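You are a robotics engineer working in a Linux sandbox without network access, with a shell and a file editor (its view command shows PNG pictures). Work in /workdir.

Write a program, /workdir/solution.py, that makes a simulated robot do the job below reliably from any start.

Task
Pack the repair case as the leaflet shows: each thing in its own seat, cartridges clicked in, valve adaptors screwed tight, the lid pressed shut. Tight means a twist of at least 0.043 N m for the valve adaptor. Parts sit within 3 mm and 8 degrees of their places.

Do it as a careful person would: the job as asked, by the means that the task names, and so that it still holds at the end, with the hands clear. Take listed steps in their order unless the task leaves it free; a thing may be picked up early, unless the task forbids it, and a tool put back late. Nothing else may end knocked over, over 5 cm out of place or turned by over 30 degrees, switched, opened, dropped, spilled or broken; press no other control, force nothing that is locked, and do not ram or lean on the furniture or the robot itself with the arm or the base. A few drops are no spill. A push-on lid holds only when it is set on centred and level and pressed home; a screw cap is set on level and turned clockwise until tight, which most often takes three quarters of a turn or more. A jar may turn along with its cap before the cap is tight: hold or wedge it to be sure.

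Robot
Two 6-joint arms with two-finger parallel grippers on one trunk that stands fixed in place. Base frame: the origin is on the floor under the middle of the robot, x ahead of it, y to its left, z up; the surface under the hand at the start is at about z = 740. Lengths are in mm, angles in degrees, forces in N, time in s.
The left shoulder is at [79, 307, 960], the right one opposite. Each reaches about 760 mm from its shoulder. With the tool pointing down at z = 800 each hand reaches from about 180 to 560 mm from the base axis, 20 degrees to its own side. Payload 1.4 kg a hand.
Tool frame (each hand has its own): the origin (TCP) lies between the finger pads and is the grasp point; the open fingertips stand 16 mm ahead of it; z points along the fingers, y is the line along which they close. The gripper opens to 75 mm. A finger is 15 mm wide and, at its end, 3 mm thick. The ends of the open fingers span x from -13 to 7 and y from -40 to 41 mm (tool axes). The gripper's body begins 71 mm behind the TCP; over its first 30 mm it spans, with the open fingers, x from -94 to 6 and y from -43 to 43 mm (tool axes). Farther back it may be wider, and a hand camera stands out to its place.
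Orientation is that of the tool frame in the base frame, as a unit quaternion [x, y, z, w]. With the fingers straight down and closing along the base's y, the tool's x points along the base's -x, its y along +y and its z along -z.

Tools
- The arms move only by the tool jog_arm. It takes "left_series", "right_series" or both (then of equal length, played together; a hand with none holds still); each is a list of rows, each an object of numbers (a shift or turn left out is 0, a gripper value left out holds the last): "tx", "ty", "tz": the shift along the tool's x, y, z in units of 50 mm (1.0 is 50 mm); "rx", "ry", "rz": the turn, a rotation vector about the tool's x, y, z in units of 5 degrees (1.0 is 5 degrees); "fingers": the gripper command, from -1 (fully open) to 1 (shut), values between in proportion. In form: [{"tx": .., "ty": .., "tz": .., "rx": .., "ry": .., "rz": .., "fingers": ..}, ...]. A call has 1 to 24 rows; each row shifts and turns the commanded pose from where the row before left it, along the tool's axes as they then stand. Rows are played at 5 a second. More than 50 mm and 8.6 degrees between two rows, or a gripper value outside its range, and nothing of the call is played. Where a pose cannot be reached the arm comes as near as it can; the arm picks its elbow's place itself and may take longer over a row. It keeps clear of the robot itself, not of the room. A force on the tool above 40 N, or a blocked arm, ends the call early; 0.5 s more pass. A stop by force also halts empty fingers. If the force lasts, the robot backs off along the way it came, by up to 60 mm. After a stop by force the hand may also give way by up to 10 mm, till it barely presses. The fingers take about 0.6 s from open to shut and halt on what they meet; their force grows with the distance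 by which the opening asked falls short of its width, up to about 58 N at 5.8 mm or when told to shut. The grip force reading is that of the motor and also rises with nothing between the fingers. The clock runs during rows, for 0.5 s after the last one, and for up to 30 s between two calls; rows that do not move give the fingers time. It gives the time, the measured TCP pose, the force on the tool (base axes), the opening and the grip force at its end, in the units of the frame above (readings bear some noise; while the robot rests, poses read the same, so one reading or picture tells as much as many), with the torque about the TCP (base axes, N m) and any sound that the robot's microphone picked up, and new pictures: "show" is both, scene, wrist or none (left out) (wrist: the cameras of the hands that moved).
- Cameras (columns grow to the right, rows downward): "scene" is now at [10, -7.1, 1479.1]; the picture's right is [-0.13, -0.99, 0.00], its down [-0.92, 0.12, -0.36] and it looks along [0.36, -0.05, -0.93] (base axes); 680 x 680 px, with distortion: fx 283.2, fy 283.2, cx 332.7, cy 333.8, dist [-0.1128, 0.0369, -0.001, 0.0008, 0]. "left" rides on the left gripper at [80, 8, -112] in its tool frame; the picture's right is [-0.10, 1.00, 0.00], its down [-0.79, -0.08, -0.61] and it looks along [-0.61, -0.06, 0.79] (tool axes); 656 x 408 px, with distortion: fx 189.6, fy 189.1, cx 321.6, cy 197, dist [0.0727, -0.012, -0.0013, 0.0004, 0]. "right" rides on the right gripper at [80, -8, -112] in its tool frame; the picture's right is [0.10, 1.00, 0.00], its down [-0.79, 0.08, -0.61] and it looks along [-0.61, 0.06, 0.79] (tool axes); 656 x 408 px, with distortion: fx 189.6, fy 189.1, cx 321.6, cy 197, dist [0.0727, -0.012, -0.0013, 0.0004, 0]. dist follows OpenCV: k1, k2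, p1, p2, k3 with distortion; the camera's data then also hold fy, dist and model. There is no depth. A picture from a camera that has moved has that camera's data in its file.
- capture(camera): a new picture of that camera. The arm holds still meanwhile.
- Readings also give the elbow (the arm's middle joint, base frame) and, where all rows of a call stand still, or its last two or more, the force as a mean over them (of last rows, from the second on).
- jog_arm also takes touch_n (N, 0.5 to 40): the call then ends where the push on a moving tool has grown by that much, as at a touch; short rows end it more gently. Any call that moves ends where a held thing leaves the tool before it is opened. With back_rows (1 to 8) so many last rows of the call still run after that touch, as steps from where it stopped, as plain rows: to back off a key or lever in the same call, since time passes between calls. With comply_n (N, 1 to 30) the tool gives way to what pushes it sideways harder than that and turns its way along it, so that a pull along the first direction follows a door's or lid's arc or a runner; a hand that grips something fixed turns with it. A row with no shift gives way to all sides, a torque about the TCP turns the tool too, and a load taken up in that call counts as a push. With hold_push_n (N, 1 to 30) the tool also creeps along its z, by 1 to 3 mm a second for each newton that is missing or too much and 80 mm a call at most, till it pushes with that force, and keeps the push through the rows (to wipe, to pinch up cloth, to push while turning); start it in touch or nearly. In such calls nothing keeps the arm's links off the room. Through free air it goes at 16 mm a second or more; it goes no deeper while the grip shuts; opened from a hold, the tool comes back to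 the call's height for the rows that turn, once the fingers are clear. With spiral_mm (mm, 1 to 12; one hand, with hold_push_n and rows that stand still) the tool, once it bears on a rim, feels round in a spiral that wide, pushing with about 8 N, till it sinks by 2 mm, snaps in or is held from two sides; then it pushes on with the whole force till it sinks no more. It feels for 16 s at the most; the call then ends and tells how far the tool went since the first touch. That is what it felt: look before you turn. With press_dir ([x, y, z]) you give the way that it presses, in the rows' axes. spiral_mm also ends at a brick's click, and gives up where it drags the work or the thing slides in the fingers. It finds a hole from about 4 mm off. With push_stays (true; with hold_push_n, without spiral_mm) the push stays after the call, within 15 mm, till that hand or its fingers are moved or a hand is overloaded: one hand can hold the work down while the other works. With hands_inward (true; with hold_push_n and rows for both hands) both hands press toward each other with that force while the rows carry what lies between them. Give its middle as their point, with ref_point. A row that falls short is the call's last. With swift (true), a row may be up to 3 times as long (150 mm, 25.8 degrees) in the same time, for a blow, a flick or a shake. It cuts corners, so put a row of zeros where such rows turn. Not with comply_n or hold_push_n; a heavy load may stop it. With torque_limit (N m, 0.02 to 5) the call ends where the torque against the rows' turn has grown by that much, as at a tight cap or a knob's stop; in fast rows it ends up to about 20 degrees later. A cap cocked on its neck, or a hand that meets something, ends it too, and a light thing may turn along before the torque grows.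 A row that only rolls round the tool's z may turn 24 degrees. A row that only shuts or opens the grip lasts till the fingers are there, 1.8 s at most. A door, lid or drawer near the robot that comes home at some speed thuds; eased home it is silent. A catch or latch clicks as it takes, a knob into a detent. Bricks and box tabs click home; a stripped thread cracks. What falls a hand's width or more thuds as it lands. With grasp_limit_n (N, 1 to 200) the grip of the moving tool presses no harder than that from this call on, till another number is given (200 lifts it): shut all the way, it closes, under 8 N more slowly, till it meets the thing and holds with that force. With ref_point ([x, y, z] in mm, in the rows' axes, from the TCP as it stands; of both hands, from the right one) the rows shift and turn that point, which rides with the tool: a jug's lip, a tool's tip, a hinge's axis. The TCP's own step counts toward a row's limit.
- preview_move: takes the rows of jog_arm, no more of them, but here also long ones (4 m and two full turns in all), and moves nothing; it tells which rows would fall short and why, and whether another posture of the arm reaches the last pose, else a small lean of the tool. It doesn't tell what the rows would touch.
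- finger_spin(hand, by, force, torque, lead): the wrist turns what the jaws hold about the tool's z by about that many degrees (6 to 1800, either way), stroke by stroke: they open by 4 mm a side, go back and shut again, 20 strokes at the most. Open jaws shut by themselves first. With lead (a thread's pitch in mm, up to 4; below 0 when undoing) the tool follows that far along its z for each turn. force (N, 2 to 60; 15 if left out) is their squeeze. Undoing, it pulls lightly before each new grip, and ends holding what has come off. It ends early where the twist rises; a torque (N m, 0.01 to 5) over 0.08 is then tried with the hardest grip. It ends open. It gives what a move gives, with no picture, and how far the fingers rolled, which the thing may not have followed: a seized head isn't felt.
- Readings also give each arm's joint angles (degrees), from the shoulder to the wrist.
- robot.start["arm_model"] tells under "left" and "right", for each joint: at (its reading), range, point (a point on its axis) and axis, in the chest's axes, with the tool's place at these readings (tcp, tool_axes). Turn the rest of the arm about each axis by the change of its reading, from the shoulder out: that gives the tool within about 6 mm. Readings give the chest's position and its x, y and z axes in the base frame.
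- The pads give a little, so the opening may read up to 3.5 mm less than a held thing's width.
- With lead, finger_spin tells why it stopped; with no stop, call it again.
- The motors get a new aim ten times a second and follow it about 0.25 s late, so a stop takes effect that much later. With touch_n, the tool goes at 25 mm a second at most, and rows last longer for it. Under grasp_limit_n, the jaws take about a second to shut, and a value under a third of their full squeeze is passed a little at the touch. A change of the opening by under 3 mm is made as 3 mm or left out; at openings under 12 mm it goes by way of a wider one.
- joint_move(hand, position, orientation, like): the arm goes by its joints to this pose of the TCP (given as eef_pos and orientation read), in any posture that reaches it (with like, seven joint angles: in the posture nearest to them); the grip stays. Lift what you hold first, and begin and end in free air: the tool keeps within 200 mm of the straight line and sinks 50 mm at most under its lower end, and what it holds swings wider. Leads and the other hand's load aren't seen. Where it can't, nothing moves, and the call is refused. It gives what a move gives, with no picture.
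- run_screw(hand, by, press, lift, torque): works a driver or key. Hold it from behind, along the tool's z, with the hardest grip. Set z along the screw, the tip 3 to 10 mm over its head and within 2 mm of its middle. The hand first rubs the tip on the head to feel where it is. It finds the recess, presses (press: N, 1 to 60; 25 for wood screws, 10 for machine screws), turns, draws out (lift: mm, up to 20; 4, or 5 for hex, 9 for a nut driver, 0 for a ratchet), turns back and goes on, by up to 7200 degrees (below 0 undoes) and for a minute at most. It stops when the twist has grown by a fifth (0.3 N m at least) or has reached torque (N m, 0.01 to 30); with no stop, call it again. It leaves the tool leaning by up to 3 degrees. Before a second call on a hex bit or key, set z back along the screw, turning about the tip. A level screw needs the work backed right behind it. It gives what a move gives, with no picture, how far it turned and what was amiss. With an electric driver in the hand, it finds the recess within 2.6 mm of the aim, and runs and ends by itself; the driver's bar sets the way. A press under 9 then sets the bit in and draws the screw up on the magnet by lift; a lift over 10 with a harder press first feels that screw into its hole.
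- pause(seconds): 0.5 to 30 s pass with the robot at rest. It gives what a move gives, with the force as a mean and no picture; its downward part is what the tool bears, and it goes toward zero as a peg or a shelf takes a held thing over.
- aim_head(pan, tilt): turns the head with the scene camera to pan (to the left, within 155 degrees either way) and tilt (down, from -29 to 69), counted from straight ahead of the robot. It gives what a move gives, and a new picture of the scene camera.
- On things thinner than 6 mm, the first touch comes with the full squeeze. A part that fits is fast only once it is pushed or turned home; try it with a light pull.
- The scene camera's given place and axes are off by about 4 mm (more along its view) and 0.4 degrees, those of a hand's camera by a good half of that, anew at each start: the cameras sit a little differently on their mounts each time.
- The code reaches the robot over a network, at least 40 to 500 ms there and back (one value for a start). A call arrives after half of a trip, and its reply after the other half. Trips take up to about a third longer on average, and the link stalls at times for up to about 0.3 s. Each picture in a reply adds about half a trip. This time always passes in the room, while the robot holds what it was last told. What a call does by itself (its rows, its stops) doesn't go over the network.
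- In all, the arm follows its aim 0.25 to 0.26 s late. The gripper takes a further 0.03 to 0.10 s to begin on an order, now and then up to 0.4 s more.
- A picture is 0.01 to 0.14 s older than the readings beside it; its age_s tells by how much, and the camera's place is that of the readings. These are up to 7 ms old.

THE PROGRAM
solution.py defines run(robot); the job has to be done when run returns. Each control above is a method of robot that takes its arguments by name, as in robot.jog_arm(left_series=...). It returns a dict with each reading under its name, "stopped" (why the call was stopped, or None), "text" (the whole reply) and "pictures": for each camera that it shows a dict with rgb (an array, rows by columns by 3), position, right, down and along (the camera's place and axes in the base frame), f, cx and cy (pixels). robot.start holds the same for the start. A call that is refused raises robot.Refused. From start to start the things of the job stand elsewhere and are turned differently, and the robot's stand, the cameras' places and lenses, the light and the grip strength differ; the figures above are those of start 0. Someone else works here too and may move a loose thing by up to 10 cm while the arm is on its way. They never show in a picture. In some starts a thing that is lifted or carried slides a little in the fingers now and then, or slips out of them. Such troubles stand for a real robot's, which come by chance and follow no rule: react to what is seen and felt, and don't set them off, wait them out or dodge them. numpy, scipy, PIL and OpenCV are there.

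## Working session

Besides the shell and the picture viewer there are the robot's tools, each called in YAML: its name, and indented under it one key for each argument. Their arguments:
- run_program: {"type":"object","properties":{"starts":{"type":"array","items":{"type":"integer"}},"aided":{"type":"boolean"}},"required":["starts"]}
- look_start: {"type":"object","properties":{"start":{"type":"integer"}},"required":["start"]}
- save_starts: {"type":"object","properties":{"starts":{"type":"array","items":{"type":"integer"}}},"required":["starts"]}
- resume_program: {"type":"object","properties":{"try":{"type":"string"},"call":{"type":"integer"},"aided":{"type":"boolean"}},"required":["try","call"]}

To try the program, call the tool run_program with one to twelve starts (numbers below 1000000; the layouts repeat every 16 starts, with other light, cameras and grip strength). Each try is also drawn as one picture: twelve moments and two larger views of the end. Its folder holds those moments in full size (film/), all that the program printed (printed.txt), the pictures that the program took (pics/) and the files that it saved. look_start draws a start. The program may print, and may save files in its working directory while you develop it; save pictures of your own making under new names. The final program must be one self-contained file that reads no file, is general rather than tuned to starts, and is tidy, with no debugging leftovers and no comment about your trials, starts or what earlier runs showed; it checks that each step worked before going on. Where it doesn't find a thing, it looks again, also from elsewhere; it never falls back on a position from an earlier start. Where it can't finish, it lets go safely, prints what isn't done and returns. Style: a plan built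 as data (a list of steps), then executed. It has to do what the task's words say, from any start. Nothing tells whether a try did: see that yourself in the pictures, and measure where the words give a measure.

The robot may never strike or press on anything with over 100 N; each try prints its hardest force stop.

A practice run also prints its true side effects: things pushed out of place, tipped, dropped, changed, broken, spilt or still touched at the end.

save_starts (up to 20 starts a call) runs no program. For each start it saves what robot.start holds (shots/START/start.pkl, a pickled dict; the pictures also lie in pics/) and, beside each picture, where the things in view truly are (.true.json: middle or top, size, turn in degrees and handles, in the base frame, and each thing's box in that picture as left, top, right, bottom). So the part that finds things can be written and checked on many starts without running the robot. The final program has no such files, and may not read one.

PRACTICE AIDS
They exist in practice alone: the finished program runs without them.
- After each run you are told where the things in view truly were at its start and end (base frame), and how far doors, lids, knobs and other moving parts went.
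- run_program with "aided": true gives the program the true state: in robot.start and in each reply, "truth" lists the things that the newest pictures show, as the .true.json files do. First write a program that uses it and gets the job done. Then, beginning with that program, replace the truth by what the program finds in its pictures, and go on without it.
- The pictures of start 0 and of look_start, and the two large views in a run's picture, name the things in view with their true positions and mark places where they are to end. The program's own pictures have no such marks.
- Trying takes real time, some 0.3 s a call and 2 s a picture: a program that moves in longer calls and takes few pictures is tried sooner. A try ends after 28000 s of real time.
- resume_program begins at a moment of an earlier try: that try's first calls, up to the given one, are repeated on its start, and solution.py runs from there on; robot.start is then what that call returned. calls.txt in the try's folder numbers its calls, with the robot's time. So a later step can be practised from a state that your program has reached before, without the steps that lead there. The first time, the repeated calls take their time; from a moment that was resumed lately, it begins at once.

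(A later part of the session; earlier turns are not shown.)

```bash
cd /workdir && cat src/a_head.py src/b_mesh.py src/c_kin.py src/d_cam.py
```

```text
"""Pack the touring repair case as its leaflet shows.

The head camera finds the things on the bench. A hand camera then measures each thing, and the
case, by matching a drawing of it to the picture. The joints are steered one by one against their
friction. Lengths are in mm, angles in degrees, and a pose is a 4 x 4 matrix.
"""
import itertools
import math
from dataclasses import dataclass, field

import cv2
import numpy as np
from scipy.optimize import least_squares
from scipy.spatial.transform import Rotation

BENCH_Z = 740.0


class Trouble(Exception):
    """A step did not go as it should."""


# ---------------------------------------------------------------- poses

def pose(place=(0, 0, 0), turn=None):
    result = np.zeros(np.shape(place)[:-1] + (4, 4)) + np.eye(4)
    result[..., :3, 3] = place
    if turn is not None:
        result[..., :3, :3] = turn
    return result


def shift(x=0.0, y=0.0, z=0.0):
    return pose(np.stack(np.broadcast_arrays(x, y, z), -1))


def turn_in_plane(angle, i, j):
    result = np.zeros(np.shape(angle) + (4, 4)) + np.eye(4)
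    c, s = np.cos(np.radians(angle)), np.sin(np.radians(angle))
    result[..., i, i], result[..., i, j], result[..., j, i], result[..., j, j] = c, -s, s, c
    return result


def turn_x(angle):
    return turn_in_plane(angle, 1, 2)


def turn_y(angle):
    return turn_in_plane(angle, 2, 0)


def turn_z(angle):
    return turn_in_plane(angle, 0, 1)


def inverse(frame):
    return np.linalg.inv(frame)


def carry(frame, points):
    """Points in the frame's parent; a stack of frames takes a list of points."""
    turned = np.asarray(points, float) @ np.swapaxes(frame[..., :3, :3], -1, -2)
    return turned + (frame[:3, 3] if frame.ndim == 2 else frame[..., None, :3, 3])


def from_six(six):
    """The pose of a shift and a rotation vector."""
    return pose(six[:3], cv2.Rodrigues(np.radians(np.asarray(six[3:6], float)))[0])


def to_six(frame):
    turn = Rotation.from_matrix(frame[..., :3, :3]).as_rotvec()
    return np.concatenate([frame[..., :3, 3], np.degrees(turn)], -1)


def between(first, second, share):
    """The pose at a share of the straight way from one pose to another."""
    return first @ from_six(to_six(inverse(first) @ second) * share)


def angle_of(y, x):
    return np.degrees(np.arctan2(y, x))


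def yaw_of(frame, axis=0):
    return angle_of(frame[..., 1, axis], frame[..., 0, axis])


def lean_of(frame):
    """How far the z axis stands from upright."""
    return np.degrees(np.arccos(np.clip(frame[..., 2, 2], -1, 1)))


def wrapped(angle, period=360.0):
    return (angle + period / 2) % period - period / 2


def norm(vectors):
    return np.linalg.norm(vectors, axis=-1)


# ---------------------------------------------------------------- shapes

class Mesh:
    """Small four-cornered faces, each with its outward normal and its colour."""

    def __init__(self, quads, normals, colours):
        self.quads = np.asarray(quads, float).reshape(-1, 4, 3)
        self.normals = np.asarray(normals, float).reshape(-1, 3)
        self.colours = np.broadcast_to(np.asarray(colours, float), self.normals.shape)

    def moved(self, frame):
        return Mesh(carry(frame, self.quads), self.normals @ frame[:3, :3].T, self.colours)

    def only(self, kept):
        return Mesh(self.quads[kept], self.normals[kept], self.colours[kept])

    def corners(self):
        return self.quads.reshape(-1, 3)


def joined(meshes):
    return Mesh(*(np.concatenate([getattr(mesh, name) for mesh in meshes])
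                  for name in ("quads", "normals", "colours")))


def sheet(corners, behind, colour, step):
    """A four-cornered face that looks away from a point behind it, cut into small ones."""
    a, b, c, d = np.asarray(corners, float)
    u = np.linspace(0, 1, 2 + int(max(norm(b - a), norm(c - d)) / step))[:, None, None]
    v = np.linspace(0, 1, 2 + int(max(norm(d - a), norm(c - b)) / step))[None, :, None]
    net = (a + (b - a) * u) * (1 - v) + (d + (c - d) * u) * v
    quads = np.stack([net[:-1, :-1], net[1:, :-1], net[1:, 1:], net[:-1, 1:]], 2).reshape(-1, 4, 3)
    normal = np.cross(c - a, d - b)
    normal *= np.sign(normal @ (a - behind)) / norm(normal)
    return Mesh(quads, np.tile(normal, (len(quads), 1)), colour)


def loft(sections, colour, step=6.0):
    """A body through rectangles, each given as (z, least x, most x, least y, most y)."""
    rings = np.array([[(x0, y0, z), (x1, y0, z), (x1, y1, z), (x0, y1, z)] for z, x0, x1, y0, y1 in sections], float)
    faces = [sheet(rings[0], rings[1].mean(0), colour, step), sheet(rings[-1], rings[-2].mean(0), colour, step)]
    for (low, high), i in itertools.product(zip(rings, rings[1:]), range(4)):
        faces.append(sheet([low[i - 1], low[i], high[i], high[i - 1]], (low + high).mean(0) / 2, colour, step))
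    return joined(faces)


def box(xs, ys, zs, colour, step=6.0):
    return loft([(z, *xs, *ys) for z in zs], colour, step)


def lathe(outline, sides=20, step=5.0):
    """A body turned about z. The outline runs outward, up and inward as (radius, height, colour)."""
    angles = np.linspace(0, 2 * np.pi, sides + 1)
    spokes = np.stack([np.cos(angles), np.sin(angles), 0 * angles], 1)
    middles = (spokes[1:] + spokes[:-1]) / 2
    rings = []
    for (r0, z0, _), (r1, z1, colour) in zip(outline, outline[1:]):
        length = math.hypot(r1 - r0, z1 - z0)
        normals = (middles * (z1 - z0) + [0, 0, r0 - r1]) / length
        cuts = np.linspace((r0, z0), (r1, z1), 1 + math.ceil(length / step))
        for (ra, za), (rb, zb) in zip(cuts, cuts[1:]):
            a, b = spokes * ra + [0, 0, za], spokes * rb + [0, 0, zb]
            rings.append(Mesh(np.stack([a[:-1], a[1:], b[1:], b[:-1]], 1), normals, colour))
    return joined(rings)


def tube(inner, outer, zs, colour):
    low, high = zs
    outline = [(outer, low), (outer, high), (inner, high)] + [(inner, low)] * (inner > 0)
    return lathe([(r, z, colour) for r, z in outline], sides=max(14, int(outer * 1.6)))


def fence(half_x, half_y, thick, zs, colour):
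    """Four walls round a rectangle."""
    x, y = half_x + thick, half_y + thick
    return joined([box((-x, x), (half_y, y), zs, colour), box((-x, x), (-y, -half_y), zs, colour),
                   box((half_x, x), (-half_y, half_y), zs, colour), box((-x, -half_x), (-half_y, half_y), zs, colour)])


# ---------------------------------------------------------------- the arms' build

SIGNS = {"left": -1, "right": 1}
JOINT_RANGE = np.array([[-148, -88, 16, -88, 2, -118], [173, 118, 175, 88, 178, 118]], float)
UPPER_ARM, FOREARM, WRIST_LINK = 264.0, (-60.0, 0.0, 245.0), 74.0
TCP_FROM_WRIST = np.array([44.0, 0.0, 166.3])
DOWN = turn_y(180)


def arm_base(side):
    return np.array([60.0, -300.0 * SIGNS[side], 960.0])


def elbow_pose(side, joints):
    turned = pose(arm_base(side)) @ turn_z(SIGNS[side] * joints[..., 0])
    return turned @ shift(20) @ turn_y(joints[..., 1]) @ shift(z=UPPER_ARM)


def tool_pose(side, joints):
    sign = SIGNS[side]
    wrist = elbow_pose(side, joints) @ turn_y(joints[..., 2]) @ pose(FOREARM) @ turn_y(joints[..., 3])
    hand = shift(z=WRIST_LINK) @ turn_x(sign * (joints[..., 4] - 90)) @ turn_z(sign * joints[..., 5])
    return wrist @ hand @ pose(TCP_FROM_WRIST)


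def joints_for(side, tool):
    """The joint angles for tool poses. A pose that is too far off gets a straight elbow."""
    sign = SIGNS[side]
    x, y, z = np.moveaxis((tool @ pose(-TCP_FROM_WRIST))[..., :3, 3] - arm_base(side), -1, 0)
    heading = angle_of(y, x)
    seen = turn_z(-heading) @ tool
    pitch = angle_of(seen[..., 0, 2], seen[..., 2, 2]) % 360
    swing = -np.degrees(np.arcsin(np.clip(seen[..., 1, 2], -1, 1)))
    roll = yaw_of(turn_x(-swing) @ turn_y(-pitch) @ seen)
    out = np.hypot(x, y) - 20 - WRIST_LINK * np.sin(np.radians(pitch))
    up = z - WRIST_LINK * np.cos(np.radians(pitch))
    forearm = norm(FOREARM)
    bend = np.arccos(np.clip((out ** 2 + up ** 2 - UPPER_ARM ** 2 - forearm ** 2) / (2 * UPPER_ARM * forearm), -1, 1))
    shoulder = angle_of(out, up) - angle_of(forearm * np.sin(bend), UPPER_ARM + forearm * np.cos(bend))
    elbow = np.degrees(bend) - angle_of(FOREARM[0], FOREARM[2])
    return np.stack([sign * heading, shoulder, elbow, pitch - shoulder - elbow, 90 + sign * swing, sign * roll], -1)


def joint_room(joints):
    """How far the nearest joint is from an end of its range."""
    return np.minimum(joints - JOINT_RANGE[0], JOINT_RANGE[1] - joints).min(-1)


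def leverage(side, joints, point=(0, 0, 0)):
    """How a point of the tool shifts, and how the tool turns, for a degree of each joint: a 6 x 6 matrix."""
    here, nudged = (tool_pose(side, angles) @ pose(point) for angles in (joints, joints + 0.01 * np.eye(6)))
    return np.hstack([nudged[:, :3, 3] - here[:3, 3], to_six(nudged @ inverse(here))[:, 3:]]).T / 0.01


def read_joints(side, reply):
    """The joint readings, with their rounding undone by the places of the tool and the elbow."""
    def places(angles):
        return np.concatenate([tool_pose(side, angles)[..., :3, 3], elbow_pose(side, angles)[..., :3, 3]], -1)

    joints = np.delete(np.array(reply[side + "_joint angles"], float), 2)
    slope = (places(joints + 0.01 * np.eye(6)) - places(joints)).T / 0.01
    miss = np.concatenate([reply[side + "_eef_pos"], reply[side + "_elbow"]]) - places(joints)
    weighted = slope.T * [100, 100, 100, 9, 9, 0]
    return joints + np.linalg.solve(weighted @ slope + 800 * np.eye(6), weighted @ miss)


# ---------------------------------------------------------------- pictures

BENCH_COLOUR = np.float32([76, 102, 101])


class Picture:
    """A picture with its lens and its camera's pose, with the colour cast taken out by the bench's colour."""

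    def __init__(self, data):
        rgb = np.asarray(data["rgb"])[..., :3].astype(np.float32)
        red, green, blue = np.moveaxis(rgb, -1, 0)
        teal = (green > 1.2 * red) & (blue > 1.1 * red) & (blue < 1.25 * green) & (green > 45)
        self.rgb = rgb * (BENCH_COLOUR / np.median(rgb[teal], 0)) if teal.sum() > 500 else rgb
        self.height, self.width = rgb.shape[:2]
        self.matrix = np.array([[data["f"], 0, data["cx"]], [0, data.get("fy", data["f"]), data["cy"]], [0, 0, 1]], float)
        self.dist = np.array(data.get("dist", np.zeros(5)), float)
        left, _, right = np.linalg.svd(np.array([data["right"], data["down"], data["along"]], float).T)
        self.camera = pose(data["position"], left @ right)
        self.hidden = np.zeros((self.height, self.width), bool)

    def pixels(self, points):
        """Where points in the camera's frame show."""
        depth = np.maximum(points[..., 2], 1e-3)
        x, y = points[..., 0] / depth, points[..., 1] / depth
        r2 = np.minimum(x * x + y * y, 4.5)
        k1, k2, p1, p2, k3 = self.dist
        gain = 1 + r2 * (k1 + r2 * (k2 + r2 * k3))
        cross = np.clip(x * y, -2.25, 2.25)
        u = x * gain + 2 * p1 * cross + p2 * (r2 + 2 * np.minimum(x * x, r2))
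        v = y * gain + 2 * p2 * cross + p1 * (r2 + 2 * np.minimum(y * y, r2))
        return np.stack([u, v], -1) * np.diag(self.matrix)[:2] + self.matrix[:2, 2]

    def rays(self, pixels):
        """The lines of sight of pixels, in the camera's frame, at depth one."""
        flat = np.asarray(pixels, np.float64).reshape(-1, 1, 2)
        plane = cv2.undistortPointsIter(flat, self.matrix, self.dist, None, None, (1, 12, 0)).reshape(-1, 2)
        return np.column_stack([plane, np.ones(len(plane))])

    def view_of(self, frame):
        return inverse(self.camera) @ frame

    def at_height(self, pixels, z):
        """The points of the base frame at height z that show at pixels."""
        rays = self.rays(pixels) @ self.camera[:3, :3].T
        return self.camera[:3, 3] + rays * ((z - self.camera[2, 3]) / np.minimum(rays[:, 2:], -1e-3))

    def shows(self, points, margin=0):
        """Which points of the base frame are in plain view."""
        seen = carry(inverse(self.camera), points)
        u, v = np.moveaxis(self.pixels(seen), -1, 0)
        inside = (np.minimum(u, self.width - 1 - u) > margin) & (np.minimum(v, self.height - 1 - v) > margin)
        covered = self.hidden[np.clip(v, 0, self.height - 1).astype(int), np.clip(u, 0, self.width - 1).astype(int)]
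        return inside & (seen[..., 2] > 20) & ~covered

    def without(self, meshes, border=2):
        """The same picture with meshes of the base frame blanked out."""
        other = object.__new__(Picture)
        vars(other).update(vars(self), hidden=self.hidden.copy())
        for mesh in meshes:
            drawing = draw(self, mesh.moved(inverse(self.camera)), fine=1)
            if drawing is not None:
                other.hidden[drawing.window] |= grown(drawing.cover, border) > 0
        return other


def grown(image, radius):
    return cv2.dilate(image, cv2.getStructuringElement(cv2.MORPH_ELLIPSE, (2 * radius + 1,) * 2))


def sample(image, pixels):
    """The image's values at a list or a grid of pixels."""
    grid = np.asarray(pixels, np.float32)
    values = cv2.remap(image, grid if grid.ndim == 3 else grid[None], None, cv2.INTER_LINEAR, borderMode=cv2.BORDER_REPLICATE)
    return values if grid.ndim == 3 else values[0]


def smoothed(image, weight, sigma):
    """The image blurred, with the pixels of zero weight left out."""
    total = cv2.GaussianBlur(weight, (0, 0), sigma)[..., None]
    return cv2.GaussianBlur(image * weight[..., None], (0, 0), sigma) / (total + 1e-6)


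@dataclass
class Drawing:
    window: tuple
    colour: np.ndarray
    cover: np.ndarray
    depth: np.ndarray
    glare: np.ndarray = False


def draw(picture, mesh, margin=12, fine=3):
    """Paint a mesh that is given in the camera's frame, far faces first."""
    centres = mesh.quads.mean(1)
    corners = picture.pixels(mesh.quads)
    size = np.array([picture.width, picture.height])
    seen = ((centres * mesh.normals).sum(1) < 0) & (mesh.quads[..., 2].min(1) > 10)
    seen &= (corners.max(1) > 0).all(1) & (corners.min(1) < size).all(1) & (np.abs(corners).max((1, 2)) < 3000)
    faces = np.flatnonzero(seen)
    if len(faces) == 0:
        return None
    faces = faces[np.argsort(-norm(centres[faces]))]
    low = np.clip(corners[faces].min((0, 1)) - margin, 0, size).astype(int)
    high = np.clip(corners[faces].max((0, 1)) + margin, 0, size).astype(int)
    width, height = high - low
    order = np.zeros((height * fine, width * fine), np.uint16)
    for rank, quad in enumerate(np.rint(((corners[faces] - low + 0.5) * fine - 0.5) * 16).astype(np.int32), 1):
        cv2.fillConvexPoly(order, quad, rank, cv2.LINE_8, 4)
    light = 0.62 + 0.38 * np.clip(mesh.normals[faces] @ picture.camera[2, :3], -0.5, 1)
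    palette = np.zeros((len(faces) + 1, 4), np.float32)
    palette[1:, :3], palette[1:, 3] = mesh.colours[faces] * light[:, None], 1
    painted = cv2.resize(palette[order], (width, height), interpolation=cv2.INTER_AREA)
    nearest = cv2.dilate(order, np.ones((3 * fine, 3 * fine), np.uint8))[fine // 2::fine, fine // 2::fine]
    depth = np.concatenate([[0], centres[faces, 2]]).astype(np.float32)[nearest]
    return Drawing((slice(low[1], high[1]), slice(low[0], high[0])), painted[..., :3], painted[..., 3], depth)


def painter(mesh, backdrop=None, flat=False):
    """A function that paints the mesh, as bright as the real thing, on a backdrop or on the blurred ground round it."""
    def paint(picture, view, margin):
        drawing = draw(picture, mesh.moved(view), margin)
        if drawing is None:
            return None
        real, visible = picture.rgb[drawing.window], ~picture.hidden[drawing.window]
        around = ((grown(drawing.cover, 2) == 0) & visible).astype(np.float32)
        ground = smoothed(real, around + 1e-3, 4)
        if backdrop is not None:
            ground *= backdrop[drawing.window] / (smoothed(backdrop[drawing.window], around + 1e-3, 4) + 1)
        solid = (drawing.cover > 0.9) & visible
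        if solid.any() and flat:
            drawing.colour = drawing.cover[..., None] * np.median(real[solid], 0)
        elif solid.any():
            drawing.colour *= np.clip(np.median(real[solid].sum(1) / drawing.colour[solid].sum(1)), 0.45, 1.5)
        drawing.colour = drawing.colour + (1 - drawing.cover[..., None]) * ground
        drawing.glare = solid & (real.min(2) > np.maximum(1.5 * drawing.colour.min(2) + 25, 1.15 * ground.min(2)))
        return drawing
    return paint
```

```bash
cd /workdir && cat src/e_match.py src/f_case.py src/g_parts.py
```

```text
# ---------------------------------------------------------------- matching drawings to pictures

TONES = np.array([[0.33, 0.34, 0.33], [0.6, -0.6, 0], [0.3, 0.3, -0.6]], np.float32)


def band(rgb, weight, blur):
    """The detail of an image at one scale, as brightness and two colour differences, with shade taken out."""
    fine, wide = (smoothed(rgb, weight, sigma) @ TONES.T for sigma in (blur, 2.5 * blur + 2))
    return (fine - wide) / (np.maximum(wide[..., :1], 0) + 14)


@dataclass
class Match:
    view: np.ndarray
    score: float = 0.0
    count: int = 0
    information: np.ndarray = field(default_factory=lambda: np.zeros((6, 6)))


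def compare(picture, paint, view, blur):
    """The drawn and the real detail round a thing, or None where too little of it shows."""
    drawing = paint(picture, view, int(8 + 4 * blur))
    if drawing is None or min(drawing.cover.shape) < 8:
        return None
    weight = (~picture.hidden[drawing.window]).astype(np.float32)
    want = band(cv2.GaussianBlur(drawing.colour, (0, 0), 0.8), weight, blur)
    glare = np.asarray(drawing.glare)[..., None]
    real = band(np.where(glare, drawing.colour, picture.rgb[drawing.window]), weight, blur)
    usable = (grown(1 - weight, 1 + int(blur)) == 0) & (grown(drawing.cover, 1 + int(blur)) > 0)
    return (drawing, want, real, usable) if usable.sum() > 25 else None


def slide(picture, paint, view, blur, reach):
    """Turn the line of sight by up to `reach` pixels, to where the drawing fits the picture best."""
    found = compare(picture, paint, view, blur)
    if found is None:
        return view
    drawing, want, _, usable = found
    visible = (~picture.hidden).astype(np.float32)
    whole = band(picture.rgb, visible, blur) * visible[..., None]
    rows, columns = drawing.window
    area = cv2.copyMakeBorder(whole, *[reach] * 4, cv2.BORDER_CONSTANT)
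    area = area[rows.start:rows.stop + 2 * reach, columns.start:columns.stop + 2 * reach]
    overlap = cv2.matchTemplate(area, want * usable[..., None], cv2.TM_CCORR)
    energy = cv2.matchTemplate((area ** 2).sum(2), usable.astype(np.float32), cv2.TM_CCORR)
    best = np.array(cv2.minMaxLoc(overlap / np.sqrt(energy + 0.3 * (want[usable] ** 2).sum()))[3]) - reach
    middle = np.argwhere(usable).mean(0)[::-1] + [columns.start, rows.start]
    before, after = (ray / norm(ray) for ray in picture.rays([middle, middle + best]))
    return pose(turn=cv2.Rodrigues(np.cross(before, after))[0]) @ view


def match(picture, paint, view, spread, blurs, anchor=None):
    """Move a thing's pose in the camera's frame till its drawing lies on the picture.

    `spread` holds how far it may stray from `anchor` in each of its own six freedoms.
    """
    anchor = view if anchor is None else anchor
    prior = np.diag(1 / np.asarray(spread, float) ** 2)
    nudges = [from_six(0.01 * unit) for unit in np.eye(6)]
    result = Match(view)
    for blur in blurs:
        found = compare(picture, paint, view, blur)
        if found is None:
            return Match(view)
        drawing, want, real, usable = found
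        slope = np.stack(np.gradient(want, axis=(1, 0)), -1)
        strength = np.sqrt((slope ** 2).sum((2, 3)))
        depth = np.where(drawing.depth > 0, drawing.depth, grown(drawing.depth, 4))
        chosen = np.argwhere(usable & (depth > 0) & (strength > 0.12 * np.percentile(strength[usable], 95)))
        if len(chosen) < 20:
            return Match(view)
        stride = 1 + len(chosen) // 9000
        rows, columns = chosen[::stride].T
        corner = np.array([drawing.window[1].start, drawing.window[0].start])
        points = carry(inverse(view), picture.rays(np.stack([columns, rows], 1) + corner) * depth[rows, columns, None])
        here = picture.pixels(carry(view, points))
        motion = np.stack([picture.pixels(carry(view @ nudge, points)) - here for nudge in nudges], -1) / 0.01
        jacobian = slope[rows, columns] @ motion
        wanted = want[rows, columns]
        weight = np.ones((len(rows), 1))
        for _ in range(8):
            got = sample(real, picture.pixels(carry(view, points)) - corner)
            gain = math.sqrt((weight * got ** 2).sum() / (weight * wanted ** 2).sum() + 1e-9)
            error = got / gain - wanted
            size = (error ** 2).sum(1, keepdims=True)
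            noise = np.median(size) + 1e-5
            weight = 1 / (1 + size / (4 * noise))
            weighted = (jacobian * weight[..., None]).reshape(-1, 6) * stride / (noise * (6 + 8 * blur ** 2))
            information = weighted.T @ jacobian.reshape(-1, 6)
            pull = weighted.T @ error.ravel() + prior @ to_six(inverse(anchor) @ view)
            view = view @ from_six(-np.linalg.solve(information + prior, pull))
        score = (got * wanted).sum() / math.sqrt((got ** 2).sum() * (wanted ** 2).sum() + 1e-9)
        result = Match(view, float(score), len(chosen), information)
    return result


def measured(picture, mesh, guess, spread, blurs, axes=None, reach=0, backdrop=None):
    """The pose of a mesh that is near a guess, and how well it fits. `spread` counts along `axes`, from its middle."""
    corners = mesh.corners()
    middle = pose(carry(guess, (corners.min(0) + corners.max(0)) / 2), axes)
    paint = painter(mesh.moved(inverse(middle) @ guess), backdrop)
    anchor = picture.view_of(middle)
    found = match(picture, paint, slide(picture, paint, anchor, blurs[0], reach) if reach else anchor, spread, blurs, anchor)
    return picture.camera @ found.view @ inverse(middle) @ guess, found.score


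def creases(picture):
    """Where the picture changes from row to row, whatever the colours on either side."""
    detail = band(picture.rgb, np.ones(picture.hidden.shape, np.float32), 0.7)
    strength = cv2.GaussianBlur(norm(np.gradient(detail, axis=0)), (5, 1), 1.2)
    strength = strength / (strength + 0.03)
    return strength - cv2.GaussianBlur(strength, (1, 11), 0, sigmaY=2)


class Imprint:
    """How a held thing looked to the hand's camera, to tell later whether it has shifted in the fingers."""

    def __init__(self, picture, mesh):
        drawing = draw(picture, mesh.moved(inverse(picture.camera)), fine=1)
        area = np.zeros_like(picture.hidden)
        area[drawing.window] = grown(drawing.cover, 2) > 0
        area[:8], area[-8:] = False, False
        self.rows, self.columns = np.nonzero(area & ~picture.hidden)
        self.values = creases(picture)[self.rows, self.columns]

    def likeness(self, picture):
        """How well it fits a picture when it is shifted by -7 to 7 rows."""
        values = creases(picture)[self.rows + np.arange(-7, 8)[:, None], self.columns]
        return values @ self.values / (norm(values) * norm(self.values) + 1e-9)

    def fits(self, picture):
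        likeness = self.likeness(picture)
        return likeness[7] > max(0.1, likeness.max() - 0.12)


# ---------------------------------------------------------------- the case

CASE_HALF = (144.0, 87.0)
FLOOR, WALL_TOP, WALL_THICK = 6.0, 14.4, 2.8
CASE_GREY, BLACK = (130, 130, 130), (42, 42, 42)
LEVER_SEATS = [(-75.9, -1.9), (-75.9, 29.1), (-75.9, 60.0)]
CLIP_XS, CLIP_YS = (24.1, 60.1), (57.3, 19.2)
PAD_SEATS = [(36.1, -49.9), (62.0, -49.9)]
CELL_SEATS = [(117.8, 63.9), (117.8, 37.0)]
STUDS = [(120.6, 7.7), (120.6, -22.9)]
TAPE_SEAT, TIN_SEAT, KEY_SEAT = (-107.8, -50.8), (-51.9, -50.9), (-1.85, -53.8)
HEAD_SEAT, GLUE_SEAT, CHALK_SEAT = (91.9, -20.9), (93.0, -59.9), (123.9, -61.9)


def case_mesh():
    def ring(place, inner, top, thick=2.6):
        return tube(inner, inner + thick, (FLOOR, top), CASE_GREY).moved(shift(*place))

    half_x, half_y = (half - WALL_THICK for half in CASE_HALF)
    wall = fence(half_x, half_y, WALL_THICK, (1.5, WALL_TOP), CASE_GREY)
    inner = (np.abs(wall.quads[..., :2]).max(1) < [half_x + 0.1, half_y + 0.1]).all(1)
    wall.quads[inner, :, 2] = np.maximum(wall.quads[inner, :, 2], FLOOR)
    clip = joined([box((-3.6, 3.6), ys, (FLOOR, top), BLACK)
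                   for ys, top in (((-12.15, 12.15), 7.6), ((12.15, 14.05), 21.6), ((-14.05, -12.15), 21.6))])
    parts = [wall, ring(TAPE_SEAT, 0, 15.6, 10.9), ring(TIN_SEAT, 19.6, 10.5), ring(KEY_SEAT, 0, 19.8, 3.7),
             ring(HEAD_SEAT, 9.7, 13.1), ring(GLUE_SEAT, 10.6, 13.0)]
    parts += [fence(52.7, 8.7, 2.55, (FLOOR, 10.1), CASE_GREY).moved(shift(*seat)) for seat in LEVER_SEATS]
    parts += [fence(6.25, 21.85, 2.55, (FLOOR, 10.5), CASE_GREY).moved(shift(*seat)) for seat in PAD_SEATS]
    parts += [clip.moved(shift(x, y)) for x in CLIP_XS for y in CLIP_YS]
    parts += [ring(seat, 6.75, 15.0) for seat in (*CELL_SEATS, CHALK_SEAT)]
    parts += [ring(seat, 0, 8.5, 5.5) for seat in STUDS]
    parts += [tube(0, 2.35, (8.5, 17.5), (165, 165, 165)).moved(shift(*seat)) for seat in STUDS]
    mesh = joined(parts)
    return mesh.only(mesh.normals[:, 2] > -0.5)


def stamp(heights, mesh, corner, scale=1, base=0.0):
    """Raise a map of heights to the top of a mesh. Rows run along y and columns along x."""
    tops = mesh.quads[..., 2].max(1) - base
    faces = np.flatnonzero(mesh.normals[:, 2] > 0.05)
    layer = np.zeros_like(heights)
    for face in faces[np.argsort(tops[faces])]:
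        outline = np.rint((mesh.quads[face, :, :2] - corner) * scale * 16).astype(np.int32)
        cv2.fillConvexPoly(layer, outline, float(tops[face]), cv2.LINE_8, 4)
    np.maximum(heights, layer, out=heights)


def case_painter(mesh):
    """A function that paints the case on the bench, with its floor darker near the ribs."""
    corner, heights = np.array([-160, -100]), np.zeros((800, 1280), np.float32)
    stamp(heights, mesh, corner, 4, FLOOR)
    shade = np.exp(-0.35 * cv2.GaussianBlur(np.minimum(heights / 4, 1), (0, 0), 12)
                   - 0.55 * cv2.GaussianBlur(np.minimum(heights / 12, 1), (0, 0), 17))
    sight_lines = {}

    def paint(picture, view, margin):
        drawing = draw(picture, mesh.moved(view), margin)
        if drawing is None:
            return None
        lens = picture.matrix.tobytes()
        if lens not in sight_lines:
            grid = np.mgrid[:picture.height, :picture.width][::-1].transpose(1, 2, 0)
            sight_lines[lens] = picture.rays(grid).reshape(picture.rgb.shape).astype(np.float32)
        eye = inverse(view).astype(np.float32)
        rays = sight_lines[lens][drawing.window] @ eye[:3, :3].T
        depth = (FLOOR - eye[2, 3]) / np.minimum(rays[..., 2], -1e-3)
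        spots = eye[:2, 3] + rays[..., :2] * depth[..., None]
        inside = (np.abs(spots) < np.subtract(CASE_HALF, 0.5)).all(2)
        floor = sample(shade, (spots - corner) * 4)[..., None] * np.float32(CASE_GREY)
        ground = np.where(inside[..., None], floor, 0.8 * BENCH_COLOUR)
        drawing.colour = (drawing.colour + (1 - drawing.cover[..., None]) * ground).astype(np.float32)
        visible = inside & ~picture.hidden[drawing.window]
        if visible.any():
            drawing.colour *= np.median(picture.rgb[drawing.window][visible] / drawing.colour[visible], 0)
        drawing.depth = np.where((drawing.depth == 0) & inside, depth, drawing.depth).astype(np.float32)
        drawing.cover = np.maximum(drawing.cover, inside).astype(np.float32)
        return drawing
    return paint


CASE_MESH = case_mesh()
paint_case = case_painter(CASE_MESH)


# ---------------------------------------------------------------- the things to pack

ALONG_X = turn_y(90)
ROUND = tuple(range(0, 360, 15))


def lever_mesh(colour):
    def bar(*sections):
        return loft([(x, -7, 0, -half, half) for x, half in sections], colour).moved(ALONG_X)

    def ridge(start, end, half, top):
        return loft([(7, start, end, -half, half), (top - 1, start, end, -half, half),
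                     (top, start + 0.8, end - 0.8, 0.8 - half, half - 0.8)], colour)

    hole = lathe([(4.7, 7, None), (3.3, 7, colour), (3.3, 0, np.multiply(colour, 0.45))], 12).moved(shift(-41.9))
    return joined([bar((-51.8, 5.8), (-49.2, 7.8), (-45.2, 7.8)), bar((-38.6, 7.8), (45.5, 7.8), (51.8, 4.7)), hole,
                   *(box((-45.2, -38.6), ys, (0, 7), colour) for ys in ((3.3, 7.8), (-7.8, -3.3))),
                   ridge(-29, 29.7, 4.5, 11.7), ridge(45.2, 52, 4.8, 11.7)])


def turned(*outline):
    """A turned body that starts on its axis or at its bore."""
    return lathe([(*outline[0], None), *outline[1:]], sides=max(16, int(1.4 * max(row[0] for row in outline))))


def part_meshes():
    soot, slate, steel, white = (28, 29, 29), (50, 49, 49), (140, 140, 138), (200, 195, 190)
    brass, dull_brass, amber, rust = (190, 152, 70), (125, 100, 38), (150, 118, 32), (148, 74, 56)
    green, card = (48, 112, 58), (90, 65, 44)
    blocks = [box((x - 5.8, x + 5.8), (-4.6, 4.6), (5.5, 15), rust) for x in (-13.9, 0, 13.9)]
    return {
        "rim tape": turned((12, 0), (20.7, 0, soot), (20.7, 16, soot), (13, 16, slate), (12, 16, (165, 125, 92)), (12, 0, card)),
        "patch tin": turned((0, 0), (18.5, 0, steel), (18.5, 11, (120, 120, 120)), (19.2, 11, green), (19.2, 17, green), (0, 17, green)),
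        "spoke key": turned((4.4, 0), (14.7, 0, steel), (14.7, 12, (105, 108, 106)), (4.4, 12, (150, 150, 150)), (4.4, 0, soot)),
        "brake pad": joined([box((-20.8, 20.8), (-5.3, 5.3), (0, 5.5), steel), *blocks]),
        "glue pot": turned((0, 0), (9.7, 0, amber), (9.7, 20, amber), (6.8, 21.6, amber), (6.8, 31, white), (0, 31, white)),
        "chalk": turned((0, 0), (5.7, 0, white), (5.7, 30, white), (0, 30, white)),
        "inflator head": turned((0, 0), (8.5, 0, soot), (8.5, 14, (75, 20, 16)), (10, 14, soot), (10, 21.6, soot), (5, 21.6, slate),
                                (5, 30, (95, 74, 22)), (0, 30, brass)),
        "lamp cell": turned((0, 0), (5.7, 0, soot), (5.7, 19.5, soot), (5.7, 28.5, dull_brass), (1.9, 28.5, brass), (1.9, 30, white),
                            (0, 30, white)),
        "cartridge": turned((0, -44), (5.5, -42.5, steel), (9.3, -38.5, steel), (10.7, -33, steel), (10.7, -23, steel),
                            (10.7, 9.7, (165, 82, 28)), (10.7, 16, steel), (9, 23, steel), (4, 30, steel), (4, 44, steel),
                            (0, 44, steel)).moved(shift(z=11) @ ALONG_X),
        "valve adaptor": turned((0, 6), (3, 6, soot), (3, 0, (60, 45, 15)), (7.1, 0, dull_brass), (7.1, 11, (160, 128, 50)),
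                                (3.4, 11, (160, 128, 50)), (3.4, 20, (160, 128, 50)), (0, 20, brass)),
        "green lever": lever_mesh((45, 112, 62)), "yellow lever": lever_mesh((180, 140, 40)), "blue lever": lever_mesh((55, 85, 155)),
    }


@dataclass(eq=False)
class Kind:
    """A sort of thing. Its frame has the origin in the middle of its underside and x along its length.

    The fingertips end `tips` over its underside, and it sinks by `rim` into its seat. `spins` are the turns
    that leave it the same, and `holds` the places along it, each with a turn, where the fingers may take it.
    """
    name: str
    width: float
    tips: float
    rim: float
    seats: list
    spins: tuple = ROUND
    holds: tuple = ((0, 0),)
    grip: float = 40.0
    topples: bool = False
    ribbed: bool = False

    def __post_init__(self):
        self.mesh = MESHES[self.name]
        self.outline = np.unique(self.mesh.corners().round(1), axis=0)
        self.centre = (self.outline.min(0) + self.outline.max(0)) / 2
        self.size = np.ptp(self.outline, axis=0)

    def width_for(self, grasp):
        """How wide it is between the fingers of tool poses in its own frame."""
        return np.where((np.abs(grasp[..., 0, 1]) > 0.7) & (self.spins != ROUND), self.size[0], self.width)

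    def rests(self):
        """The ways it can rest on the bench."""
        return [np.eye(4)] + [shift(-self.centre[2], 0, self.size[0] / 2 + 0.2) @ ALONG_X] * self.topples


def seats_at(places, z=FLOOR, yaw=0):
    return [shift(x, y, z) @ turn_z(yaw) for x, y in places]


def both_ways(*places):
    return tuple(itertools.product(places, (0, 180)))


MESHES = part_meshes()
KINDS = {kind.name: kind for kind in (
    *(Kind(f"{colour} lever", 16, 9.5, 4.1, seats_at([seat]), (0,), both_ways(0, -10, 10, -20, 20), ribbed=True)
      for colour, seat in zip(("green", "yellow", "blue"), LEVER_SEATS)),
    Kind("cartridge", 22, 4.5, 14, seats_at([(42.1, y) for y in CLIP_YS], 7.6), (0,), ((-2.5, 0), (2.5, 180)), 60),
    Kind("spoke key", 30, 4, 13.8, seats_at([KEY_SEAT])),
    Kind("patch tin", 39, 7, 4.5, seats_at([TIN_SEAT])),
    Kind("rim tape", 42, 5, 9.6, seats_at([TAPE_SEAT]), grip=10),
    Kind("brake pad", 11, 6.5, 4.5, seats_at(PAD_SEATS, yaw=90), (0, 180), ((0, 0), (-13, 0), (13, 0), (0, 90))),
    Kind("valve adaptor", 15, 3.5, 9, seats_at(STUDS, 8.5), topples=True),
    Kind("lamp cell", 12, 12, 9, seats_at(CELL_SEATS), topples=True),
    Kind("inflator head", 21, 10.5, 7.1, seats_at([HEAD_SEAT]), topples=True),
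    Kind("chalk", 12, 12, 9, seats_at([CHALK_SEAT]), grip=30, topples=True),
    Kind("glue pot", 20, 10, 7, seats_at([GLUE_SEAT]), grip=30, topples=True),
)}


@dataclass(eq=False)
class Thing:
    kind: Kind
    pose: np.ndarray
    seat: np.ndarray = None

    @property
    def mesh(self):
        return self.kind.mesh.moved(self.pose)

    @property
    def centre(self):
        return carry(self.pose, self.kind.centre)
```

```bash
cd /workdir && cat src/h_arm.py src/i_room.py src/j_calibrate.py
```

```text
# ---------------------------------------------------------------- the arms

FINGER = loft([(z, back, front, 0.3, thick) for z, back, front, thick in (
    (15, -5.3, 2, 1.1), (12.5, -7.2, 6.8, 2), (3.9, -15.2, 5.5, 4.8), (-9, -24, 5, 7.2),
    (-26, -35, 6, 12.8), (-46, -50, 6, 21.6), (-59, -59, 7, 24))], (50, 50, 50), 8)
PALM = joined([box((-94, 12), (-64, 64), (-104, -57), BLACK, 12), box((-80, -6), (-36, 36), (-190, -104), BLACK, 12)])
FULL_OPENING = 75.0
SHOULDER, ROLL = 1, 5
TRAIL = np.array([0.45, 1.7, 0.9, 0.8, 0.8, 0.92])
KICK_GAIN = np.array([1.5, 1.5, 1.5, 2.7, 2.8, 2.6])
USUAL_PLAY = np.array([0.25, 0.0, 0.0, 0.2, 0.2, 0.1])
STIFFNESS = np.array([80.0, 80.0, 80.0, 10.0, 10.0, 10.0])


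def fingers_mesh(opening):
    one = FINGER.moved(shift(y=opening / 2))
    return joined([one, one.moved(np.diag([1.0, -1, 1, 1]))])


class Arm:
    """One arm. `joints` are its true angles as far as they are known; `motors` are the readings it was told to reach."""

    def __init__(self, robot, side):
        self.robot, self.side = robot, side
        self.offsets, self.slack, self.play = np.zeros(6), np.zeros(6), USUAL_PLAY
        self.chest, self.frame, self.local_frames = np.eye(4), np.eye(4), []
        self.load, self.parked = None, False
        self.readings = read_joints(side, robot.start)
        self.motors, self.in_step = self.readings, False
        self.mount = inverse(tool_pose(side, self.readings)) @ Picture(robot.start["pictures"][side]).camera
        self.trail = {1: TRAIL, -1: TRAIL}
        self.note(robot.start)

    @property
    def joints(self):
        return self.readings + self.slack + self.offsets

    @property
    def tool(self):
        return self.tool_at(self.joints)

    def tool_at(self, joints):
        return self.frame @ tool_pose(self.side, joints)

    def solve(self, tools):
        return joints_for(self.side, inverse(self.frame) @ tools)

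    def correct(self, change):
        """Take in that the hand, hereabouts, truly is elsewhere by a change of pose."""
        self.frame = change @ self.frame
        self.local_frames.insert(0, (self.tool[:2, 3], self.frame))

    def recall_frame(self, place):
        """Use the correction that was last made near a place, if there is one."""
        self.frame = next((frame for spot, frame in self.local_frames if norm(spot - place[:2]) < 110), self.chest)

    def note(self, reply):
        readings = read_joints(self.side, reply)
        self.slack = np.clip(self.slack + self.readings - readings, -self.play / 2, self.play / 2)
        self.readings, self.opening, self.reply = readings, reply[self.side + "_width"], reply
        return reply

    def call(self, control, **arguments):
        try:
            return self.note(getattr(self.robot, control)(**arguments))
        except self.robot.Refused as refusal:
            raise Trouble(f"the robot refused {control}: {refusal}") from refusal

    def lose_step(self):
        self.motors, self.in_step = self.readings, False

    def regain_step(self):
        """Give the motors a known aim again. The hand has to be in free air."""
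        if not self.in_step:
            angles = np.clip(self.readings, JOINT_RANGE[0] + 1, JOINT_RANGE[1] - 1)
            aim = tool_pose(self.side, angles)
            self.call("joint_move", hand=self.side, position=aim[:3, 3].tolist(), like=np.insert(angles, 2, 0).tolist(),
                      orientation=Rotation.from_matrix(aim[:3, :3]).as_quat().tolist())
            self.motors, self.in_step = angles, True

    def jog(self, rows, **options):
        reply = self.call("jog_arm", **{self.side + "_series": rows}, **options)
        if reply["stopped"] or any(words in reply["text"] for words in ("out of reach", "would meet")):
            self.lose_step()
            return False
        return True

    def send(self, aims, moving=True):
        """Take the aim of the moving joints through true angles, one set a row. Tells whether all were played."""
        aims = np.where(moving, np.clip(np.asarray(aims) - self.offsets, *JOINT_RANGE), self.motors)
        aim, rows = tool_pose(self.side, self.motors), []
        for target in tool_pose(self.side, aims):
            whole = to_six(inverse(aim) @ target)
            for left in range(math.ceil(max(norm(whole[:3]) / 48, norm(whole[3:]) / 8.3, 0.1)), 0, -1):
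                step = to_six(inverse(aim) @ target) / left
                rows.append(dict(zip(("tx", "ty", "tz", "rx", "ry", "rz"), (step / [50, 50, 50, 5, 5, 5]).tolist())))
                aim = aim @ from_six(step)
        self.motors = aims[-1]
        return all(self.jog(rows[first:first + 24]) for first in range(0, len(rows), 24))

    def relax(self):
        """Stop pushing against whatever is touched."""
        self.send([self.joints - self.slack])

    def friction(self, joints, ways):
        """How far the aim has to run ahead of joints that move the given ways. The shoulder's friction grows with the reach."""
        lead = np.where(ways > 0, self.trail[1], self.trail[-1])
        lead[..., SHOULDER] *= norm((tool_pose(self.side, joints) @ [-44, 0, -120, 1])[..., :2] - arm_base(self.side)[:2]) / 440
        return lead

    def learn(self, ways, short):
        for way, trail in self.trail.items():
            self.trail[way] = np.clip(trail + 0.35 * np.clip(short, -0.9, 0.9) * (ways == way), 0.3 * TRAIL, 2 * TRAIL)

    def follow(self, path, firmly=False):
        """Move the joints along a path with the aim ahead by their friction, then let the aim rest on its end.

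        Firmly, the shoulder ends with a push of some newtons on what may be in the way.
        """
        path = np.asarray(path)
        steps = np.diff(np.vstack([self.joints, path]), axis=0)
        ways = np.sign(steps) * (np.abs(steps) > 0.004)
        ends, lead = path + ways * self.play / 2, ways * self.friction(path, ways)
        last = ends[-1] + lead[-1] * (1 + firmly * np.eye(6)[SHOULDER])
        if not self.send([*(ends + lead), last, last, ends[-1]], ways.any(0)):
            return False
        if not firmly:
            moved = np.abs(steps[-5:].sum(0)) > 0.5
            self.learn(ways[-1] * moved, (path[-1] - self.joints) * ways[-1] * 0.7)
        return True

    def glide(self, goal, pace=4.0):
        """Move the tool straight to a pose, by about `pace` mm a row."""
        start = self.tool
        whole = to_six(inverse(start) @ goal)
        count = max(5, math.ceil(max(norm(whole[:3]), 4 * norm(whole[3:])) / pace))
        shares = np.linspace(0, 1, count + 1)[1:]
        return self.follow(self.solve(np.array([between(start, goal, share * (1.6 - 0.6 * share)) for share in shares])))

    def nudge(self, change):
        """Turn some joints by a little, each with a short kick that frees it from its friction."""
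        def kick(size):
            return np.minimum(KICK_GAIN * size, size + 1.6)

        ways, before = np.sign(change), self.readings
        wanted = np.abs(change + self.slack + ways * self.play / 2)
        self.send(before + self.offsets + ways * [self.friction(before, ways) + 0.22 + kick(wanted), wanted], ways != 0)
        self.learn(ways, kick(wanted) - kick(ways * (self.readings - before)))

    def change_to(self, point, goal, yaw=None):
        """The turns of the shoulder and the wrist that bring a point of the tool to a place, and the tool to a heading."""
        change, count = np.zeros(6), 3 if yaw is None else 4
        used, wanted = [SHOULDER, 3, 4, ROLL][:count], [0, 1, 2, 5][:count]
        for _ in range(3):
            tool = self.tool_at(self.joints + change)
            miss = np.append(goal - carry(tool, point), wrapped((yaw or 0) - yaw_of(tool, 1)))[:count]
            slope = leverage(self.side, self.joints + change, point)[np.ix_(wanted, used)]
            change[used] += np.linalg.solve(slope.T @ slope + 0.02 * np.eye(count), slope.T @ miss)
        return change

    def trim(self, point, goal, yaw=None, aside=0.3, high=np.inf):
        """Set the wrist so that the shoulder alone would take a point of the tool to a place; the shoulder
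        follows if the point is farther than `high` from it. Returns how far aside it was aimed at first."""
        levers, misses = norm(leverage(self.side, self.joints, point)[:3].T), []
        margins = np.array([np.inf, high / levers[SHOULDER], np.inf, aside / levers[3], aside / levers[4], 0.7 * aside])
        for _ in range(8):
            change = self.change_to(point, goal, yaw)
            misses.append(norm((change * np.maximum(levers, 1))[3:]))
            change = np.clip(change, -3, 3) * (np.abs(change) > margins)
            if not change.any():
                break
            self.nudge(change)
        return misses[0]

    def sink(self, point, gap, depth=0.0, firmly=False):
        """Lower a point of the tool by `gap` with the shoulder alone, then straight on by `depth`."""
        slope = leverage(self.side, self.joints, point)
        first, second = np.eye(6)[SHOULDER] * -gap / slope[2, SHOULDER], np.zeros(6)
        second[[SHOULDER, 3, 4]] = np.linalg.solve(slope[:3, [SHOULDER, 3, 4]], [0, 0, -depth])
        second *= np.abs(second) > 0.15
        shares = np.linspace(0, 1, 5)[1:, None]
        return self.follow(self.joints + np.vstack([first * shares] + [first + second * shares] * bool(depth)), firmly)

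    def raised(self, tool, gap):
        """The pose from which the shoulder alone lowers the tool by `gap`, to the given pose."""
        joints = self.solve(tool)
        return self.tool_at(joints + np.eye(6)[SHOULDER] * gap / leverage(self.side, joints)[2, SHOULDER])

    def touch_down(self, point, gap):
        """Lower a point of the tool till the hand rests on something, about `gap` below. Tells whether it does."""
        for stroke in (max(gap, 0) + 4, 10, 10):
            before = carry(self.tool, point)[2]
            self.sink(point, stroke, firmly=True)
            if before - carry(self.tool, point)[2] < stroke - 1:
                self.relax()
                return True
        return False

    def press(self, point, force, rows=4):
        """Push with a point of the tool, by a force in the base frame's axes, and let off again.

        Returns what the robot told of the push.
        """
        bend = leverage(self.side, self.joints, point)[:3].T @ force * np.degrees(1) ** 2 / 1000 / STIFFNESS
        self.send(self.joints - self.slack + np.outer(np.minimum(np.arange(1, rows + 3) / rows, 1), bend))
        told, start = self.reply["text"], self.joints - self.slack
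        self.send([start + bend / 2, start, start])
        return told

    def open_to(self, opening):
        self.jog([{"fingers": float(np.clip(1 - 2 * opening / FULL_OPENING, -1, 1))}])

    def shut(self, force):
        self.jog([{"fingers": 1.0}] + [{"tx": 0.0}] * 3, grasp_limit_n=force)

    def look(self, with_fingers=False):
        """A picture from the hand's camera, with the hand itself blanked out."""
        self.jog([{"tx": 0.0}], show="wrist")
        picture = Picture(self.reply["pictures"][self.side])
        picture.camera = self.tool @ self.mount
        parts = [PALM] if with_fingers else [PALM, fingers_mesh(self.opening)]
        return picture.without([part.moved(self.tool) for part in parts], 1)
# ---------------------------------------------------------------- room to move

MAP_CORNER, MAP_SHAPE = np.array([-100, -1000]), (2000, 1200)
DECK = box((-100, 150), (-432, 432), (BENCH_Z, 895), BLACK, 40)
CAMERA_BOX = box((-15, 15), (-22, 22), (-23, 1), BLACK, 10).moved(shift(80, 0, -112) @ turn_y(-37.6))


def spots_on(mesh, spacing):
    """Points that cover a mesh about evenly."""
    points = np.concatenate([mesh.corners(), mesh.quads.mean(1), ((mesh.quads + np.roll(mesh.quads, 1, 1)) / 2).reshape(-1, 3)])
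    return points[np.unique(np.rint(points / spacing), axis=0, return_index=True)[1]]


BODY_SPOTS = spots_on(joined([box((-94, 8), (-48, 48), (-101, -69), BLACK, 12), box((-86, -2), (-60, 60), (-190, -101), BLACK, 12),
                              CAMERA_BOX]), 20)
FINGER_SPOTS = np.vstack([spots_on(FINGER.only(FINGER.quads[..., 2].min(1) > 0), 2.5), spots_on(FINGER, 10)]) + [0, 0, 1]


def finger_spots(opening):
    one = carry(shift(y=np.asarray(opening) / 2), FINGER_SPOTS)
    return np.concatenate([one, one * [1, -1, 1]], -2)


def lowest(frame, points):
    """How high the lowest of some points is over the bench."""
    return carry(frame, points)[..., 2].min(-1) - BENCH_Z


class Terrain:
    """How high things stand over the bench, widened by a small and by a large margin."""

    def __init__(self, fixtures, meshes):
        heights = fixtures.copy()
        for mesh in meshes:
            stamp(heights, mesh, MAP_CORNER, base=BENCH_Z)
        self.tight, self.loose = (cv2.dilate(heights, np.ones((size, size), np.uint8)) for size in (3, 25))

    def room(self, points, tight=False):
        """The least height of each set of points over what is under them."""
        columns, rows = np.moveaxis(np.clip(points[..., :2] - MAP_CORNER + 0.5, 0, np.array(MAP_SHAPE[::-1]) - 1).astype(int), -1, 0)
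        return (points[..., 2] - BENCH_Z - (self.tight if tight else self.loose)[rows, columns]).min(-1)


def paced(side, corners, pace):
    """Joint angles through the given ones, spaced for about `pace` mm a row."""
    tools = tool_pose(side, corners)
    lengths = np.maximum(norm(np.diff(tools[:, :3, 3], axis=0)), 4 * np.abs(np.diff(corners, axis=0)).max(1)) + 1e-6
    marks = np.concatenate([[0], np.cumsum(lengths)])
    shares = np.linspace(0, 1, 4 + math.ceil(marks[-1] / pace))[1:]
    eased = shares - np.sin(2 * np.pi * shares) / (2 * np.pi) * min(0.7, 0.2 + 4 / len(shares))
    return np.column_stack([np.interp(eased * marks[-1], marks, angles) for angles in corners.T])


def route(arm, goal, spots, terrain, margin=22.0):
    """Joint angles up, across and down to a tool pose, as low as is safe, or None."""
    start = arm.tool
    for level in np.arange(min(start[2, 3], goal[2, 3]), 1120, 12):
        rise, fall = (shift(z=np.linspace(0, max(level - end[2, 3], 0), 8)) @ end for end in (start, goal))
        across = arm.tool_at(np.linspace(arm.solve(rise[-1]), arm.solve(fall[-1]), 48))
        across[:, 2, 3] = np.linspace(rise[-1, 2, 3], fall[-1, 2, 3], 48)
        joints = np.clip(arm.solve(np.concatenate([rise, across, fall[::-1]])), JOINT_RANGE[0] + 2, JOINT_RANGE[1] - 2)
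        if terrain.room(carry(arm.tool_at(joints[7:-7]), spots)).min() > margin:
            return joints
    return None


def parking(side):
    return shift(170, -520 * SIGNS[side], 1010) @ turn_z(-50 * SIGNS[side]) @ DOWN


# ---------------------------------------------------------------- where the hands truly are

def find_mount(arm):
    """Correct the place of the hand's camera by where it sees the open fingers."""
    picture = arm.look(with_fingers=True)
    picture.hidden[238:] = True
    found = match(picture, painter(fingers_mesh(arm.opening), flat=True), inverse(arm.mount),
                  [4, 4, 4, 0.01, 0.01, 0.01], (2.5, 1.5, 1.0, 0.7))
    return inverse(found.view) if found.score > 0.6 else None


def viewpoints(arm, target, terrain, count):
    """Tool poses that look at a point from postures as unlike as can be."""
    yaw, tilt, roll, aside, distance = np.array(list(itertools.product(
        range(-135, 136, 15), (-25, -10, 5, 20, 35), (-25, 0, 25), (-22, 0, 22), (240, 300, 380)))).T
    turns = turn_z(yaw) @ turn_y(-tilt) @ turn_x(roll) @ DOWN
    eyes = turns @ arm.mount @ turn_x(10) @ turn_y(aside) @ shift(z=distance)
    tools = pose(target - eyes[:, :3, 3]) @ turns
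    joints = arm.solve(tools)
    fit = (joint_room(joints) > 8) & (-eyes[:, 2, 2] > 0.6) & (tools[:, 0, 3] > 260) & (tools[:, 2, 3] < 1020)
    fit[fit] = terrain.room(carry(tools[fit], np.vstack([BODY_SPOTS, finger_spots(FULL_OPENING)]))) > 50
    if not fit.any():
        return []
    tools, joints, cost = tools[fit], joints[fit], (np.abs(aside) + np.abs(roll) + np.abs(distance - 300) / 4)[fit]
    chosen = [np.argmin(cost + np.abs(joints[:, 5]) / 2)]
    while len(chosen) < count:
        apart = norm((joints[:, None] - joints[chosen]) * [1, 1, 1, 1, 1.3, 0.5]).min(1)
        chosen.append(np.argmax(apart - 0.3 * cost))
    return list(tools[chosen])


def fit_play(arm, sightings):
    """The play of the joints, from views of one thing at nearly one posture, reached from either side."""
    def misses(play):
        places = np.array([arm.tool_at(angles - way * play / 2) @ arm.mount @ view for angles, way, view in sightings])
        apart = to_six(inverse(places[:-1]) @ places[1:]) / [0.15, 0.15, 0.15, 0.04, 0.04, 0.04]
        return np.append(apart, (play - USUAL_PLAY) / (0.8 * USUAL_PLAY + 0.001))

    return np.clip(least_squares(misses, USUAL_PLAY, loss="soft_l1").x, 0, 0.8) * (USUAL_PLAY > 0)


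def fit_arms(arms, sightings, mounts, case):
    """Give the arms the offsets, chest and camera mounts that agree best with their views of the case.

    Returns the case's pose.
    """
    def apply(values):
        chest = shift(z=960) @ from_six(values[3:9]) @ shift(z=-960)
        for arm, own in zip(arms, values[9:].reshape(2, 12)):
            arm.chest, arm.frame, arm.offsets, arm.mount = chest, chest, own[:6], mounts[arm] @ from_six(own[6:])
        return case @ shift(values[0], values[1]) @ turn_z(values[2])

    def misses(scaled):
        place = apply(scaled * spread)
        seen = np.array([arm.tool_at(angles + arm.offsets) @ arm.mount @ view for arm, angles, view in sightings])
        return np.concatenate([(to_six(inverse(place) @ seen) / [1.4, 1.4, 1.0, 0.25, 0.25, 0.3]).ravel(), scaled])

    spread = np.array([4, 4, 0.7] + [3, 3, 3, 1, 1, 1.5] + 2 * ([2.0] * 6 + [0.3, 0.3, 1.0, 0.25, 0.25, 0.25]))
    return apply(least_squares(misses, np.zeros(len(spread)), loss="soft_l1", f_scale=2.5).x * spread)
```

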